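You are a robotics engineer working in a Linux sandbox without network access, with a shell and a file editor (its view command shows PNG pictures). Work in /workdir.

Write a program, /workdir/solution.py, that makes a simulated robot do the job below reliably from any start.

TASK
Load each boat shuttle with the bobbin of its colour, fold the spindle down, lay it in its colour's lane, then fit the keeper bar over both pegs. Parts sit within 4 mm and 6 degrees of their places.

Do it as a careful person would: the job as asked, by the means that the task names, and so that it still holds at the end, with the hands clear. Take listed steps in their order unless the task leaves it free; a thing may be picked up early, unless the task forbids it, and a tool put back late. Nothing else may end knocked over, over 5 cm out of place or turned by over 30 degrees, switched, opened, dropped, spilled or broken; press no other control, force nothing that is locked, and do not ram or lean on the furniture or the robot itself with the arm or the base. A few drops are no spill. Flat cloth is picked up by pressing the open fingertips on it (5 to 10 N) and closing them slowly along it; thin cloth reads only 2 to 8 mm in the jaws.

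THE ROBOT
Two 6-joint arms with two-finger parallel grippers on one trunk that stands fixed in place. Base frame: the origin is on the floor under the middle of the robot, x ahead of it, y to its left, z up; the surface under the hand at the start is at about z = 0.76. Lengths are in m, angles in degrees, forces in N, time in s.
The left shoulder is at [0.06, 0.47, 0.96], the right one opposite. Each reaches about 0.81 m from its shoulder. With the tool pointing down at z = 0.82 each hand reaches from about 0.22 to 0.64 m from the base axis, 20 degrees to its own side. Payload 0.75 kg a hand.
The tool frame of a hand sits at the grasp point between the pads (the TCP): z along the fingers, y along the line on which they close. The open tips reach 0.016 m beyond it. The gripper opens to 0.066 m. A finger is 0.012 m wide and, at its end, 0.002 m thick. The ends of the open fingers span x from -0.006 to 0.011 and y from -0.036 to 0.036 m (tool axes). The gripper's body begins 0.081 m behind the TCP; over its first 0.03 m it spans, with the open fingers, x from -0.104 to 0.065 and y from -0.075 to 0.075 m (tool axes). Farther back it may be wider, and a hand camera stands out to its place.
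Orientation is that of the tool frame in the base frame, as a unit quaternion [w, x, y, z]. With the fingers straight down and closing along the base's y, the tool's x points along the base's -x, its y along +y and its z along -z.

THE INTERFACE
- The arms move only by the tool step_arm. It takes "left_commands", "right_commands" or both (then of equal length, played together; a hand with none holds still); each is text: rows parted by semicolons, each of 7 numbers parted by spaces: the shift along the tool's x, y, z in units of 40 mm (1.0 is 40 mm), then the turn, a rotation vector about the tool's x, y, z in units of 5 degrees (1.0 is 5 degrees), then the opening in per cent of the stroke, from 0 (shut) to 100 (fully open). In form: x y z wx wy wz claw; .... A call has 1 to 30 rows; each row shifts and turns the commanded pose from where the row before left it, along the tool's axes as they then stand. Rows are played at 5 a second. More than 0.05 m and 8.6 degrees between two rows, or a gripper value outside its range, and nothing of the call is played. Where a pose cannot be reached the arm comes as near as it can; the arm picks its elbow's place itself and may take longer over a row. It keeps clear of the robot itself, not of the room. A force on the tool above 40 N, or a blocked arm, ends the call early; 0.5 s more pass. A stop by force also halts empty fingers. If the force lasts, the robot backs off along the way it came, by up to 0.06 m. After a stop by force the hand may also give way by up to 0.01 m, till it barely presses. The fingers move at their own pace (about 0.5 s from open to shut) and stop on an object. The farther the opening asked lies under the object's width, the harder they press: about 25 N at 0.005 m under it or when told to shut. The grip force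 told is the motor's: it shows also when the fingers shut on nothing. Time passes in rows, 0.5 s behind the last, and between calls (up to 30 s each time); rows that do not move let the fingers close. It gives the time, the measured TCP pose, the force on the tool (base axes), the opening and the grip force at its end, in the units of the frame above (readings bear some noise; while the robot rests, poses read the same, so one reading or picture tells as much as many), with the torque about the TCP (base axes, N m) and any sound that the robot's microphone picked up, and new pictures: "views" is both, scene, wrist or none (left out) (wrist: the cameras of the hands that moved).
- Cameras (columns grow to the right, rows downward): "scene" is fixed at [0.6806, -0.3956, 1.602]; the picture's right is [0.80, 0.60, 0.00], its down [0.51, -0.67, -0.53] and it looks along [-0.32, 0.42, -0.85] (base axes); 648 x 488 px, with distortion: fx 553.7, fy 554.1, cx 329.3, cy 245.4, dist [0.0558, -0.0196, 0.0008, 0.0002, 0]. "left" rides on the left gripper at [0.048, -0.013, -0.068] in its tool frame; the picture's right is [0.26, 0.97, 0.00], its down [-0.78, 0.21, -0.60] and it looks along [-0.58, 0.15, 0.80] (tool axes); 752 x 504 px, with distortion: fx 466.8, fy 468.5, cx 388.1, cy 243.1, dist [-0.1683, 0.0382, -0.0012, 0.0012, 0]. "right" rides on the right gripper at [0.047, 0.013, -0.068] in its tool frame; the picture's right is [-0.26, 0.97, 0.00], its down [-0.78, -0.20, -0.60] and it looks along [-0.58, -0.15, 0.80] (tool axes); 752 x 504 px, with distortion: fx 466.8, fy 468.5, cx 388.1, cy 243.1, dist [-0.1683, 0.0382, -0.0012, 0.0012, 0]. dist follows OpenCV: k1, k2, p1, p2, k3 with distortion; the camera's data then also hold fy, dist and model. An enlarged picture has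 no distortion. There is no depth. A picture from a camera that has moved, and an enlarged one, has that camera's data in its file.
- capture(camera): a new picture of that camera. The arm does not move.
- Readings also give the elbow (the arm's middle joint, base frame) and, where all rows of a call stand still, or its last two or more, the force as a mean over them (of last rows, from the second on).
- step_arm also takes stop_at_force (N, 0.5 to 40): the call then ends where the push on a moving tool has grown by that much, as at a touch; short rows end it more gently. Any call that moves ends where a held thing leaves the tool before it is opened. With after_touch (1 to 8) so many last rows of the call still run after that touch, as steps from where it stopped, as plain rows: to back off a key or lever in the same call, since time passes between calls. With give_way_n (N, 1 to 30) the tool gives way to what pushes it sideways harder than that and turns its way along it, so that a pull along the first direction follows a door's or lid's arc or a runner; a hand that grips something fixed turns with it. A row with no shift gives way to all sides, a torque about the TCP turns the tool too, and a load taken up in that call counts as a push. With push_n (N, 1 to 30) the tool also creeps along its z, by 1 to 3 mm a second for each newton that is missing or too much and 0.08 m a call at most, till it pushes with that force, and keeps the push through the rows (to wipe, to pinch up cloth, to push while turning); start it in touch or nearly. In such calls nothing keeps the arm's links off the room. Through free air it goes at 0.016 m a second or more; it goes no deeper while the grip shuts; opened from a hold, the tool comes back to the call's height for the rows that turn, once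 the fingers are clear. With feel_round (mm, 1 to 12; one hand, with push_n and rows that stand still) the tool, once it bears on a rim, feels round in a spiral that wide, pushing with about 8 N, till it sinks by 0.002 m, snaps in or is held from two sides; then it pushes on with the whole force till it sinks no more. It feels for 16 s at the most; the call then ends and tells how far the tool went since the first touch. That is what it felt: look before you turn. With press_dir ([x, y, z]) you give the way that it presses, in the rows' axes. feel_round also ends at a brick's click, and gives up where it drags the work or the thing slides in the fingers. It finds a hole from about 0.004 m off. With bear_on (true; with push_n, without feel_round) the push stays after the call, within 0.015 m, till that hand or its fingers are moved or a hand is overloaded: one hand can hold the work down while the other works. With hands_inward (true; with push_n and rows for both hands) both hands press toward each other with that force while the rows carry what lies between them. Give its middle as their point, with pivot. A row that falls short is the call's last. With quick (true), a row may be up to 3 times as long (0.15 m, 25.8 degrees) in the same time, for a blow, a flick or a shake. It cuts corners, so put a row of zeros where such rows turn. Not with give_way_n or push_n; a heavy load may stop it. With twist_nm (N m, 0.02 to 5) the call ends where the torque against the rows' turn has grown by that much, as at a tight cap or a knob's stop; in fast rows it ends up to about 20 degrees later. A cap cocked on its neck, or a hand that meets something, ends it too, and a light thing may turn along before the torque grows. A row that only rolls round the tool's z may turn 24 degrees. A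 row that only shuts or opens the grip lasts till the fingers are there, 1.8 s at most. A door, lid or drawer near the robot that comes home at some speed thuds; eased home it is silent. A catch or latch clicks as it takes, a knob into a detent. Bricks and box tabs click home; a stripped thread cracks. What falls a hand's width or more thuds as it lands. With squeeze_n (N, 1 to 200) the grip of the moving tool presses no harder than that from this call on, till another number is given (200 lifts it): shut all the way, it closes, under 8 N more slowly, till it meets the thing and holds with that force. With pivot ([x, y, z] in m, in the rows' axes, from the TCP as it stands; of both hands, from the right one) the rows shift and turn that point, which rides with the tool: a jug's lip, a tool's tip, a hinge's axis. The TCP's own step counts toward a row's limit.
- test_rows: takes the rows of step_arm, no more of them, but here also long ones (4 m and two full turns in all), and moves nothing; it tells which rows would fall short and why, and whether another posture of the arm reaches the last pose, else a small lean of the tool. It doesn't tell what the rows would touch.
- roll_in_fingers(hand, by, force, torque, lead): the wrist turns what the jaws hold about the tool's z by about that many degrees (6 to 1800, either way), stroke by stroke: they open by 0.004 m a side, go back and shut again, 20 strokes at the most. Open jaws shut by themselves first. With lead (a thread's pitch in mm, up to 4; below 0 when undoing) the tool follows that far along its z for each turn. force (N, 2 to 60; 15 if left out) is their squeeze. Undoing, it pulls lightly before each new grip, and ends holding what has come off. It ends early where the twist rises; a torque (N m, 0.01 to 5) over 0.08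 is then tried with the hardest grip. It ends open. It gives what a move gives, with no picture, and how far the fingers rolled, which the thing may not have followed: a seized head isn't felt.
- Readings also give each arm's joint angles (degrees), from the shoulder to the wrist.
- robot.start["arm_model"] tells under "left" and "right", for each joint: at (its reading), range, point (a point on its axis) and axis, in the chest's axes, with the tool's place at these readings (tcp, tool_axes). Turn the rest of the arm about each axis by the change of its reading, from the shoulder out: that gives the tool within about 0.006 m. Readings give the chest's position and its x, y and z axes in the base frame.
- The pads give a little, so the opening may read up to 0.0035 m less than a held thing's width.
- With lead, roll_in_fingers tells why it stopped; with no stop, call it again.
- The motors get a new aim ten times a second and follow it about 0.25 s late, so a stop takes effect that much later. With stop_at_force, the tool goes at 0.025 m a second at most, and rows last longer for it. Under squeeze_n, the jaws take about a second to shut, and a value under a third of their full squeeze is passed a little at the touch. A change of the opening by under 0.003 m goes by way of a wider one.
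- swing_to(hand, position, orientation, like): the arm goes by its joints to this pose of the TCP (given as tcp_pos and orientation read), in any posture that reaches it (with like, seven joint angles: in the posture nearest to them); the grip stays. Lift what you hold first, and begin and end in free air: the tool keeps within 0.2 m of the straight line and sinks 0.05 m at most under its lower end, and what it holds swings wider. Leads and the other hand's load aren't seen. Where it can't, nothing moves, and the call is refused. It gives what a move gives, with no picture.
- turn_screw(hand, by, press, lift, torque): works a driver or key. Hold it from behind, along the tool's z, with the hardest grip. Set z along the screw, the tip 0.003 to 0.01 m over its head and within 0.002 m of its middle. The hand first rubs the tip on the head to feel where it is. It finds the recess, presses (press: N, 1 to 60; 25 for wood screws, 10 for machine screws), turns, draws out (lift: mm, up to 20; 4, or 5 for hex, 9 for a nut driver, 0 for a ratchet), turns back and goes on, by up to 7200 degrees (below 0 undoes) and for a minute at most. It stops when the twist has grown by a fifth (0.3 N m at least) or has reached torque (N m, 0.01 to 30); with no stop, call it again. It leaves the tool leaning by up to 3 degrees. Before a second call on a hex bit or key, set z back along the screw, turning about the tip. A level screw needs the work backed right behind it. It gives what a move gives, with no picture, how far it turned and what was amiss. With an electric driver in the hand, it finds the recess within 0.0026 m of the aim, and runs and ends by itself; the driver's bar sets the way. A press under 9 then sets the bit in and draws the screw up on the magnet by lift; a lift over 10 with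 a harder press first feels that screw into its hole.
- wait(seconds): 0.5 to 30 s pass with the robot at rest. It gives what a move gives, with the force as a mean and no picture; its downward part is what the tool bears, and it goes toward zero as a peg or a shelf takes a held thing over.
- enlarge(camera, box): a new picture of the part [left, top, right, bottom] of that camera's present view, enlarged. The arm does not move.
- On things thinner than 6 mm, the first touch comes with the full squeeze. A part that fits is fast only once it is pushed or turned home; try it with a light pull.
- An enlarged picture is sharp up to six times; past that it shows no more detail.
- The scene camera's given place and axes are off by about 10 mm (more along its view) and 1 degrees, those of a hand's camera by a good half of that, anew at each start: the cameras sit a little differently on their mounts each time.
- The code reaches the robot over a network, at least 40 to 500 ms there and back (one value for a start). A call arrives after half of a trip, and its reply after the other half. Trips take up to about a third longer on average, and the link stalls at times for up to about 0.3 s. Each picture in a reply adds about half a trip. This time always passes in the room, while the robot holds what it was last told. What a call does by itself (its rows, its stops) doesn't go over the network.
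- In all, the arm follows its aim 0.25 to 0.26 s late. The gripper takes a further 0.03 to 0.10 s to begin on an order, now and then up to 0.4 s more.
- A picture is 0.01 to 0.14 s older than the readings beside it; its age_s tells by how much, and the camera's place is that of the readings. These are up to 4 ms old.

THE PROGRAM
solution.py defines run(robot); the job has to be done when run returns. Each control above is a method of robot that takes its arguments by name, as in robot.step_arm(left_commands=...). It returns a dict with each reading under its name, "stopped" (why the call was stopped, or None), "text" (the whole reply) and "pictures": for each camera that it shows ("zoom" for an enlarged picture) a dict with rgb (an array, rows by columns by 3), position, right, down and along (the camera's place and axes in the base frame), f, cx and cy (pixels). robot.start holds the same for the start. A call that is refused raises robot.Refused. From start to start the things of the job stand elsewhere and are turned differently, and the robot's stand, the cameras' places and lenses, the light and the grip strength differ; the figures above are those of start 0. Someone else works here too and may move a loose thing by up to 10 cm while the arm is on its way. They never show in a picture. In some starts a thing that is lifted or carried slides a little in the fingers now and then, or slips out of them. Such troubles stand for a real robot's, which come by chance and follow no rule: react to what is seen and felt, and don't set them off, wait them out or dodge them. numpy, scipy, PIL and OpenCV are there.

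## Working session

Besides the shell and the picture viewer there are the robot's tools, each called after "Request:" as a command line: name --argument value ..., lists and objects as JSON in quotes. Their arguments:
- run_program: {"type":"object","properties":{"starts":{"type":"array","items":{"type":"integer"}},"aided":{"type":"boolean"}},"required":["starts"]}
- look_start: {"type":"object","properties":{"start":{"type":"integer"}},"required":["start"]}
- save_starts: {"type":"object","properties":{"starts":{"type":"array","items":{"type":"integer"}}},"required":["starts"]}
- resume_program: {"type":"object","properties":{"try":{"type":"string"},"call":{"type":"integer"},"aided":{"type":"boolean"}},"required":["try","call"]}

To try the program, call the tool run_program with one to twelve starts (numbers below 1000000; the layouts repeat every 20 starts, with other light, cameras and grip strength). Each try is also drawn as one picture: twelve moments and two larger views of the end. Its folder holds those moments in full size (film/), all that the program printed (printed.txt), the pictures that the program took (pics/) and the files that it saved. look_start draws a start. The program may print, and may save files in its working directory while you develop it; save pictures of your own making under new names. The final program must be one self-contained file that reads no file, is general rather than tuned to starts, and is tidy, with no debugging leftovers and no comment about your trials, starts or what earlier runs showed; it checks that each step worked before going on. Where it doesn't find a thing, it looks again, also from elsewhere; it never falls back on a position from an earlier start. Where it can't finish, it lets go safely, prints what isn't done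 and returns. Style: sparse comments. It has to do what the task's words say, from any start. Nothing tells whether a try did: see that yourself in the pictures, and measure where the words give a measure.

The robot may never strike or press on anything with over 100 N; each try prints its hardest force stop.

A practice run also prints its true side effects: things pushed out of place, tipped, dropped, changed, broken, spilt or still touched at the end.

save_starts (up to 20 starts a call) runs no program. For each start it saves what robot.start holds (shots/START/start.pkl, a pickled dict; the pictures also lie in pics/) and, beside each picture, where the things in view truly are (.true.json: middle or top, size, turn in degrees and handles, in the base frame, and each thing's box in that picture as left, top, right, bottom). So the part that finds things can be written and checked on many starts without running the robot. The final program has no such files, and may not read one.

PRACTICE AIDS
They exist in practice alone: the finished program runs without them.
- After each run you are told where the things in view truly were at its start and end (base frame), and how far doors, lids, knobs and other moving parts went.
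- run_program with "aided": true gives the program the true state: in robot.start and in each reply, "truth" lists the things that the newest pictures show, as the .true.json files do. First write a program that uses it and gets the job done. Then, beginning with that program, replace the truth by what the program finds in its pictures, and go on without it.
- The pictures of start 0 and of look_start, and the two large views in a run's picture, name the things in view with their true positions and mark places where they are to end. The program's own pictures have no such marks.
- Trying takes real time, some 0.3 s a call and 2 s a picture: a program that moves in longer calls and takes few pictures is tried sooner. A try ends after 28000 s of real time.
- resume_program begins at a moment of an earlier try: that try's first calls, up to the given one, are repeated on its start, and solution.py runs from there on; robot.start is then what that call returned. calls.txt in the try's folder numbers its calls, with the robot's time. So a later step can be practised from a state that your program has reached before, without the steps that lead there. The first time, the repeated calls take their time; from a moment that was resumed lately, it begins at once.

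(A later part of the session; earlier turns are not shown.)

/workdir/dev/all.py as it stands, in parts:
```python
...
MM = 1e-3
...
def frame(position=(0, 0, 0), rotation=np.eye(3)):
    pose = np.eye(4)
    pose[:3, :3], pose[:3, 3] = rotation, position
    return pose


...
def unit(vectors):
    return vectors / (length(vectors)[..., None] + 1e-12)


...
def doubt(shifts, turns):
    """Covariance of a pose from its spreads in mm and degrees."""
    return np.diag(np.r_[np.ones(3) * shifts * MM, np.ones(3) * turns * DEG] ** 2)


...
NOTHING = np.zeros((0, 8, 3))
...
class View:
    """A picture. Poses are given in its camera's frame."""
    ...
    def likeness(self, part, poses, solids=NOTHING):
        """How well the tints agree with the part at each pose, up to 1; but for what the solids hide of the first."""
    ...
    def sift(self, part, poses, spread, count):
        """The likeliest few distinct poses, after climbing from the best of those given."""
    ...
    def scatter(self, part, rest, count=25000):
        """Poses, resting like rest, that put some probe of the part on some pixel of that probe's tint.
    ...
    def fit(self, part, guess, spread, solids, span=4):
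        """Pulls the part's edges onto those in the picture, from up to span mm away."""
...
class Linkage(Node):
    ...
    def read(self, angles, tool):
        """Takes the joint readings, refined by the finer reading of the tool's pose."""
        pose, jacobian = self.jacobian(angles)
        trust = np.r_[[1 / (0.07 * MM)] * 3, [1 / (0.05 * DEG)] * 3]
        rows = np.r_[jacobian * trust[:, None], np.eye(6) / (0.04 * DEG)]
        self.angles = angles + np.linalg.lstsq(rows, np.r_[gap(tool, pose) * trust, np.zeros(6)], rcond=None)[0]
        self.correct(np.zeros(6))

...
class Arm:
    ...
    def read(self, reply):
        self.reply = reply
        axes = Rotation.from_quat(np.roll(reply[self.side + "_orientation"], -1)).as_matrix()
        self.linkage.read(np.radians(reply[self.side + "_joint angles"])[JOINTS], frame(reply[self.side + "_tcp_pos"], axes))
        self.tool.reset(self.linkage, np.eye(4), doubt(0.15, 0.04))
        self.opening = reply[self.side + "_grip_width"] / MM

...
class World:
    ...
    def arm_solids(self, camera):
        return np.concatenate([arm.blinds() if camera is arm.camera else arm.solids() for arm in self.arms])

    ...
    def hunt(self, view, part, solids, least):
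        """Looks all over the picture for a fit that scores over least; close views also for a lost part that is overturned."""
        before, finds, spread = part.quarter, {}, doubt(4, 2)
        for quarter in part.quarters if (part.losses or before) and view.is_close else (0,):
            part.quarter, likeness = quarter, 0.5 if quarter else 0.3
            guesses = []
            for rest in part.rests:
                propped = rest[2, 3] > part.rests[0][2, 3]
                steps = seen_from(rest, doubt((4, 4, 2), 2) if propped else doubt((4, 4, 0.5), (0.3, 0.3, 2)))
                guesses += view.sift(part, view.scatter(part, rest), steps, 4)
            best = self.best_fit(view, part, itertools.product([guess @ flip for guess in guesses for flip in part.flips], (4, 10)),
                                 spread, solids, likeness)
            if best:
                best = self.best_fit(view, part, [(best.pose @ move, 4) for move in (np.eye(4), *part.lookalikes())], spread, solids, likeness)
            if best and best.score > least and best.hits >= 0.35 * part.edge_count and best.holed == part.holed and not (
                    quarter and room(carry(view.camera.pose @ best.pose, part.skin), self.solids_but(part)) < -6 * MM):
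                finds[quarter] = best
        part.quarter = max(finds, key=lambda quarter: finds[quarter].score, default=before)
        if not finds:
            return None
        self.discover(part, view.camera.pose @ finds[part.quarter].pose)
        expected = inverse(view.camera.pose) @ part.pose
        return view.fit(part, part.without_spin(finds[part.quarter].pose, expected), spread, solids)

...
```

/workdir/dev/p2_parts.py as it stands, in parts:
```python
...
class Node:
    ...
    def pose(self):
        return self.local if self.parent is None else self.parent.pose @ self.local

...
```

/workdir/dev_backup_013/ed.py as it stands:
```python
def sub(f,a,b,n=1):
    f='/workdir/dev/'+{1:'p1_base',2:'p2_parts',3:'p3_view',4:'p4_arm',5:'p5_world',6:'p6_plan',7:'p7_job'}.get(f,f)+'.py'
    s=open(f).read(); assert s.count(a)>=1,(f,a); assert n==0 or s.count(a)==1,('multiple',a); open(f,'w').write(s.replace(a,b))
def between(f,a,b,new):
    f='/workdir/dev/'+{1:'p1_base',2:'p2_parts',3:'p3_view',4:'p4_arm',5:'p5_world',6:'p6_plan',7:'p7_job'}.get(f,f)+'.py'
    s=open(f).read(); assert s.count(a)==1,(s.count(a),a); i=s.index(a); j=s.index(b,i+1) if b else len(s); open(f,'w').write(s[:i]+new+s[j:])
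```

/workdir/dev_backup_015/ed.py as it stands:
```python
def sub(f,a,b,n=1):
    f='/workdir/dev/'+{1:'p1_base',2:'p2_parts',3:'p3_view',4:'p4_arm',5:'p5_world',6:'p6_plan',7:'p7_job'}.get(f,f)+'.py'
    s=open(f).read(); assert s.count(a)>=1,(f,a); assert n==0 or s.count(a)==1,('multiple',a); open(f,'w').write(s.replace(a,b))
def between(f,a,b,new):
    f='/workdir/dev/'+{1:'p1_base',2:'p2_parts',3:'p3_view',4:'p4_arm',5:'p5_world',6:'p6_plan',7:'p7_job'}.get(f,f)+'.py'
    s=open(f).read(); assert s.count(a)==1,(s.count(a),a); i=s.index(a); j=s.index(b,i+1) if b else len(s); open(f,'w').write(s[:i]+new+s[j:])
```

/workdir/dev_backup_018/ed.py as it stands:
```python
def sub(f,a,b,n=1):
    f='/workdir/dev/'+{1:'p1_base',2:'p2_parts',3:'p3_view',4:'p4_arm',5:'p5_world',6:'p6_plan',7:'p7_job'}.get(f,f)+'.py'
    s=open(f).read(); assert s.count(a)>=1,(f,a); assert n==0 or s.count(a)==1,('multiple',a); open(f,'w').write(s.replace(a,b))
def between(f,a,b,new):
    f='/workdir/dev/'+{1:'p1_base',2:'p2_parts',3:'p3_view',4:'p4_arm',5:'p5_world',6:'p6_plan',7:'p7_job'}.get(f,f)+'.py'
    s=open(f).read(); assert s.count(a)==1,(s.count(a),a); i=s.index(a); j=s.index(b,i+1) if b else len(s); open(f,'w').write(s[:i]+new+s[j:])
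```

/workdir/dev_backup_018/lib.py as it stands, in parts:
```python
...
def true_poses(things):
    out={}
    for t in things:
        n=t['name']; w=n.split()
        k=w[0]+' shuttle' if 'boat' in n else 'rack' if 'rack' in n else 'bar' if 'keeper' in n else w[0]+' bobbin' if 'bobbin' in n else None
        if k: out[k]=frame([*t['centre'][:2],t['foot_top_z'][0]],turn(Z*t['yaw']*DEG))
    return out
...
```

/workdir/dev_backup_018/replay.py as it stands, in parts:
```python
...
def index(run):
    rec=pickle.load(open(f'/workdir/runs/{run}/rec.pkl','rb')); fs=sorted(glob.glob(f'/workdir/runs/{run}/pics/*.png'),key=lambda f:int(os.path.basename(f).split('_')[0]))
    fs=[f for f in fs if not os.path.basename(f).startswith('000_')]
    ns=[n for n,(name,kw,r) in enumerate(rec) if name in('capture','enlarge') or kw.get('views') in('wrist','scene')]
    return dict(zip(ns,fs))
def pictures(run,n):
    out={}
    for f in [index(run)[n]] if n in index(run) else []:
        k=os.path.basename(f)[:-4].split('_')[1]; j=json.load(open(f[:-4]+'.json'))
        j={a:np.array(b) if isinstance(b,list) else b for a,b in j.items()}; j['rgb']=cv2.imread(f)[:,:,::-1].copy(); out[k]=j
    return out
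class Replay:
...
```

View /workdir/v/a.png

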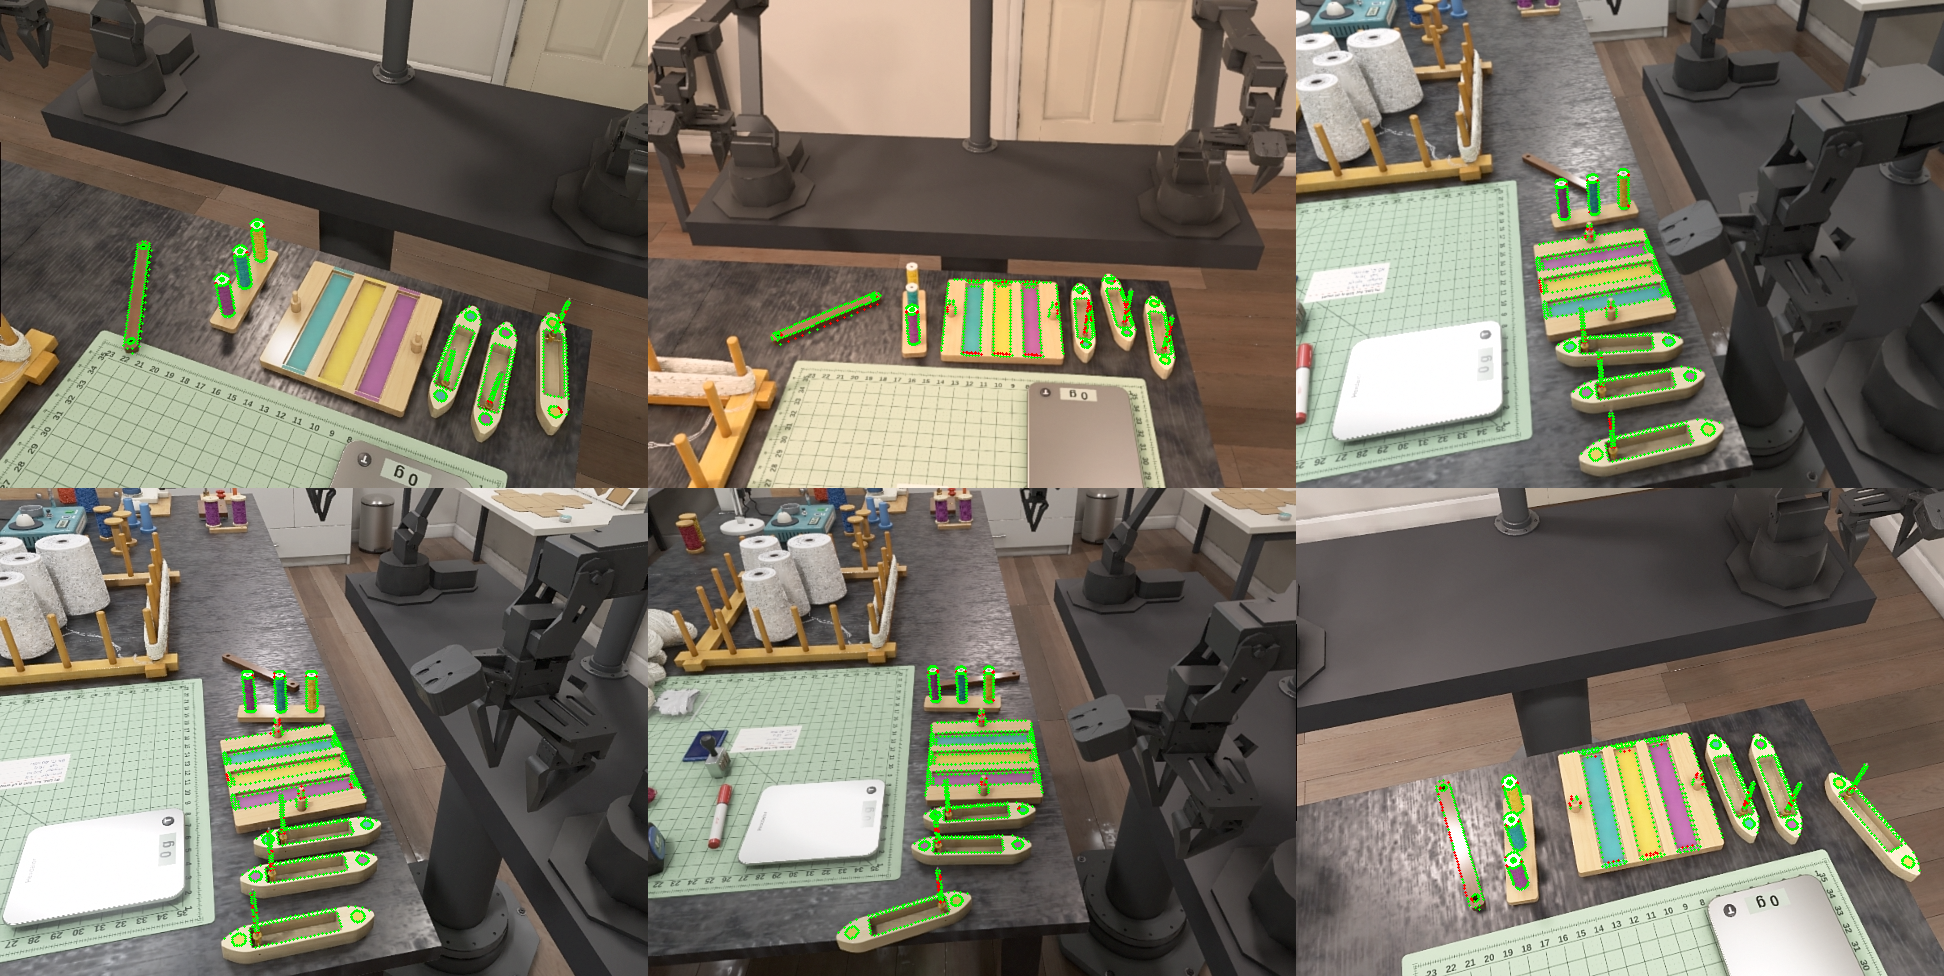

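```bash
cd /workdir/dev; cat > t21.py <<'E'
from lib import *
from replay import Replay,pictures,index
run=sys.argv[1]
R=Replay(run); w=World(R); n=min(n for n in index(run) if R.rec[n][0]=='capture')
for name,kw,r in R.rec[:n+1][::-1]:
    if 'left_tcp_pos' in r:
        for a in w.arms: a.read(r)
        break
pic=pictures(run,n)['scene']; cam=w.scene_camera; v=View(pic,cam,w.arm_solids(cam),.35,w.casts[cam]); p=w.rack; print(w.casts[cam])
for t in range(3):
    gs=v.sift(p,v.scatter(p,p.rests[0]),doubt((4,4,.5),(.3,.3,2)),4)
    for g in gs:
        for span in (4,10):
            s=v.fit(p,g,doubt(4,2),NOTHING,span); print(t,(cam.pose@g)[:3,3]*1e3,'%.2f'%v.likeness(p,g[None])[0],span,s.hits,'%.2f'%s.share,'%.2f'%v.likeness(p,s.pose[None])[0],(cam.pose@s.pose)[:3,3]*1e3)
print(true_poses(R.rec[n][2].get('truth'))['rack'][:3,3]*1e3, p.edge_count)
E
python3 t21.py 010_start7
```

```text
[1.07 0.99 0.94]
0 [390.87 118.32 759.18] 0.83 4 166 0.47 0.83 [394.92 118.15 765.83]
0 [390.87 118.32 759.18] 0.83 10 210 0.60 0.83 [390.5  119.75 769.9 ]
0 [377.01 119.67 759.86] 0.82 4 178 0.51 0.79 [381.42 118.02 763.31]
0 [377.01 119.67 759.86] 0.82 10 179 0.51 0.79 [381.65 117.99 763.65]
0 [397.63 119.41 761.08] 0.78 4 191 0.57 0.78 [398.23 119.92 771.6 ]
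0 [397.63 119.41 761.08] 0.78 10 203 0.58 0.74 [397.89 120.7  774.62]
0 [355.82 118.84 759.58] 0.58 4 108 0.31 0.48 [355.39 118.14 766.22]
0 [355.82 118.84 759.58] 0.58 10 116 0.33 0.49 [355.25 118.17 766.26]
1 [391.75 118.53 760.1 ] 0.83 4 171 0.49 0.83 [395.63 118.43 766.84]
1 [391.75 118.53 760.1 ] 0.83 10 216 0.62 0.84 [391.46 120.08 771.28]
1 [377.39 119.09 760.38] 0.82 4 185 0.53 0.77 [382.28 118.17 764.55]
1 [377.39 119.09 760.38] 0.82 10 184 0.52 0.77 [382.28 118.16 764.56]
1 [398.24 118.51 760.04] 0.76 4 181 0.54 0.79 [398.05 119.65 770.74]
1 [398.24 118.51 760.04] 0.76 10 189 0.54 0.82 [398.31 119.64 770.83]
1 [355.72 117.94 759.63] 0.58 4 112 0.32 0.50 [355.25 118.02 765.88]
1 [355.72 117.94 759.63] 0.58 10 122 0.35 0.49 [355.38 118.22 766.38]
2 [391.62 118.77 758.68] 0.85 4 166 0.47 0.83 [395.01 118.18 765.89]
2 [391.62 118.77 758.68] 0.85 10 163 0.47 0.83 [395.04 118.23 766.17]
2 [376.13 119.31 760.28] 0.82 4 183 0.52 0.79 [381.75 118.03 763.82]
2 [376.13 119.31 760.28] 0.82 10 182 0.52 0.79 [381.88 118.05 764.01]
2 [355.46 117.86 759.62] 0.58 4 111 0.32 0.49 [355.26 118.03 765.89]
2 [355.46 117.86 759.62] 0.58 10 110 0.31 0.48 [355.15 118.01 765.85]
2 [344.73 118.46 760.87] 0.50 4 104 0.31 0.48 [349.7  117.26 763.04]
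2 [344.73 118.46 760.87] 0.50 10 102 0.30 0.48 [349.74 117.21 762.98]
[403. 133. 760.] 351
```

```bash
cd /workdir/dev; cat >> t21.py <<'E'
g=gs[0]
for d in range(-50,51,10):
    g2=frame(unit(g[:3,3])*d*MM)@g
    for sp in (doubt(4,2),doubt(15,2)):
      for span in (4,10):
        s=v.fit(p,g2,sp,NOTHING,span); print(d,span,s.hits,'%.2f'%s.share,(cam.pose@s.pose)[:3,3]*1e3,end=' | ')
    print()
E
python3 t21.py 010_start7 | tail -11; head -8 ../runs/010_start7/log.txt | cut -c1-200
```

```text
-50 4 336 0.91 [409.92 126.69 797.48] | -50 10 336 0.91 [409.92 126.7  797.48] | -50 4 344 0.94 [407.18 125.77 793.64] | -50 10 344 0.94 [407.22 125.78 793.7 ] | 
-40 4 260 0.74 [409.47 125.07 790.98] | -40 10 343 0.94 [407.42 125.83 793.93] | -40 4 267 0.76 [408.31 124.69 789.4 ] | -40 10 344 0.94 [406.98 125.69 793.35] | 
-30 4 275 0.78 [406.86 124.18 787.3 ] | -30 10 340 0.94 [405.16 125.05 790.72] | -30 4 269 0.77 [408.   124.58 788.96] | -30 10 343 0.94 [406.73 125.61 793.  ] | 
-20 4 267 0.76 [403.97 123.13 783.22] | -20 10 329 0.92 [402.58 124.14 787.06] | -20 4 274 0.78 [407.68 124.47 788.52] | -20 10 345 0.95 [406.49 125.52 792.66] | 
-10 4 213 0.61 [401.3  121.   775.37] | -10 10 278 0.79 [398.55 122.71 781.38] | -10 4 275 0.78 [407.35 124.36 788.05] | -10 10 342 0.94 [406.18 125.42 792.22] | 
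0 4 166 0.47 [395.01 118.18 765.89] | 0 10 163 0.47 [395.04 118.23 766.17] | 0 4 274 0.78 [407.04 124.24 787.61] | 0 10 342 0.94 [405.94 125.34 791.88] | 
10 4 139 0.40 [386.91 114.7  754.2 ] | 10 10 134 0.38 [387.09 114.47 754.49] | 10 4 275 0.78 [406.62 124.11 787.03] | 10 10 342 0.94 [405.7  125.25 791.53] | 
20 4 124 0.35 [380.37 113.54 744.69] | 20 10 130 0.37 [380.5  112.73 745.04] | 20 4 252 0.72 [406.69 123.21 783.77] | 20 10 342 0.94 [405.44 125.16 791.17] | 
30 4 136 0.39 [374.84 113.27 736.76] | 30 10 122 0.35 [375.4  111.42 737.58] | 30 4 258 0.74 [406.48 123.03 782.98] | 30 10 341 0.94 [405.18 125.07 790.81] | 
40 4 123 0.35 [369.6  110.92 729.22] | 40 10 121 0.34 [369.46 108.56 729.15] | 40 4 260 0.74 [406.43 122.89 782.5 ] | 40 10 342 0.95 [404.92 124.98 790.43] | 
50 4 149 0.40 [363.7  107.81 720.8 ] | 50 10 115 0.33 [364.09 106.72 721.36] | 50 4 128 0.36 [377.46 113.63 740.41] | 50 10 274 0.78 [405.13 123.57 784.92] | 
  0     0 survey
  3     7   pic scene ra[259/351 x7NEW 20.5mm 3.0d] yesh[121/127 x1NEW 3.3mm 1.5d] tesh[126/126 x0NEW 1.9mm 1.4d] push[126/126 x2NEW 11.1mm 2.1d] ba[133/136 x0NEW 5.3mm 0.5d] yebo[86/91 x0NEW 3.0mm 0.
  4     7   pic scene ra[338/361 x6 8.3mm 0.8d] yesh[116/116 x1 0.6mm 0.1d] tesh[126/126 x3 0.9mm 0.1d] push[126/126 x1 1.2mm 0.1d]
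  5     7   pic scene ra[339/360 x3 2.6mm 0.1d] ba[136/136 x1 0.5mm 0.2d] yebo[86/91 x0 0.2mm 0.1d] tebo[88/90 x1 1.2mm 0.1d] pubo[87/89 x1 2.1mm 0.2d]
  5     7 load yellow
  6     7   pic scene yesh[112/118 x0 0.3mm 0.2d]
  7     7   pic scene yesh[112/118 x0 0.2mm 0.1d]
  8     7   pic scene yebo[91/91 x15 5.2mm 0.2d]
```

```bash
cd /workdir/dev; python3 - <<'E'
from ed import *
sub(5,"before, finds, spread = part.quarter, {}, doubt(4, 2)","before, finds, spread = part.quarter, {}, doubt(15 if part is self.rack else 4, 2)")
E
python3 t11.py 010_start7 018_start75 010_start2 014_start40 016_start53 012_start24; cd ..; ./mk.sh
```

```text
6
018_start75 tl(1,-1,1;0.79) yi[MISS] ti[MISS]
010_start2 yi(1,-1,1;0.67) ti(-1,1,1;0.78)
016_start53 yi(-0,11,3;0.95) pi(-1,7,3;0.97) ba[MISS]
012_start24 yl(1,-8,3;0.89)
1975 solution.py
```

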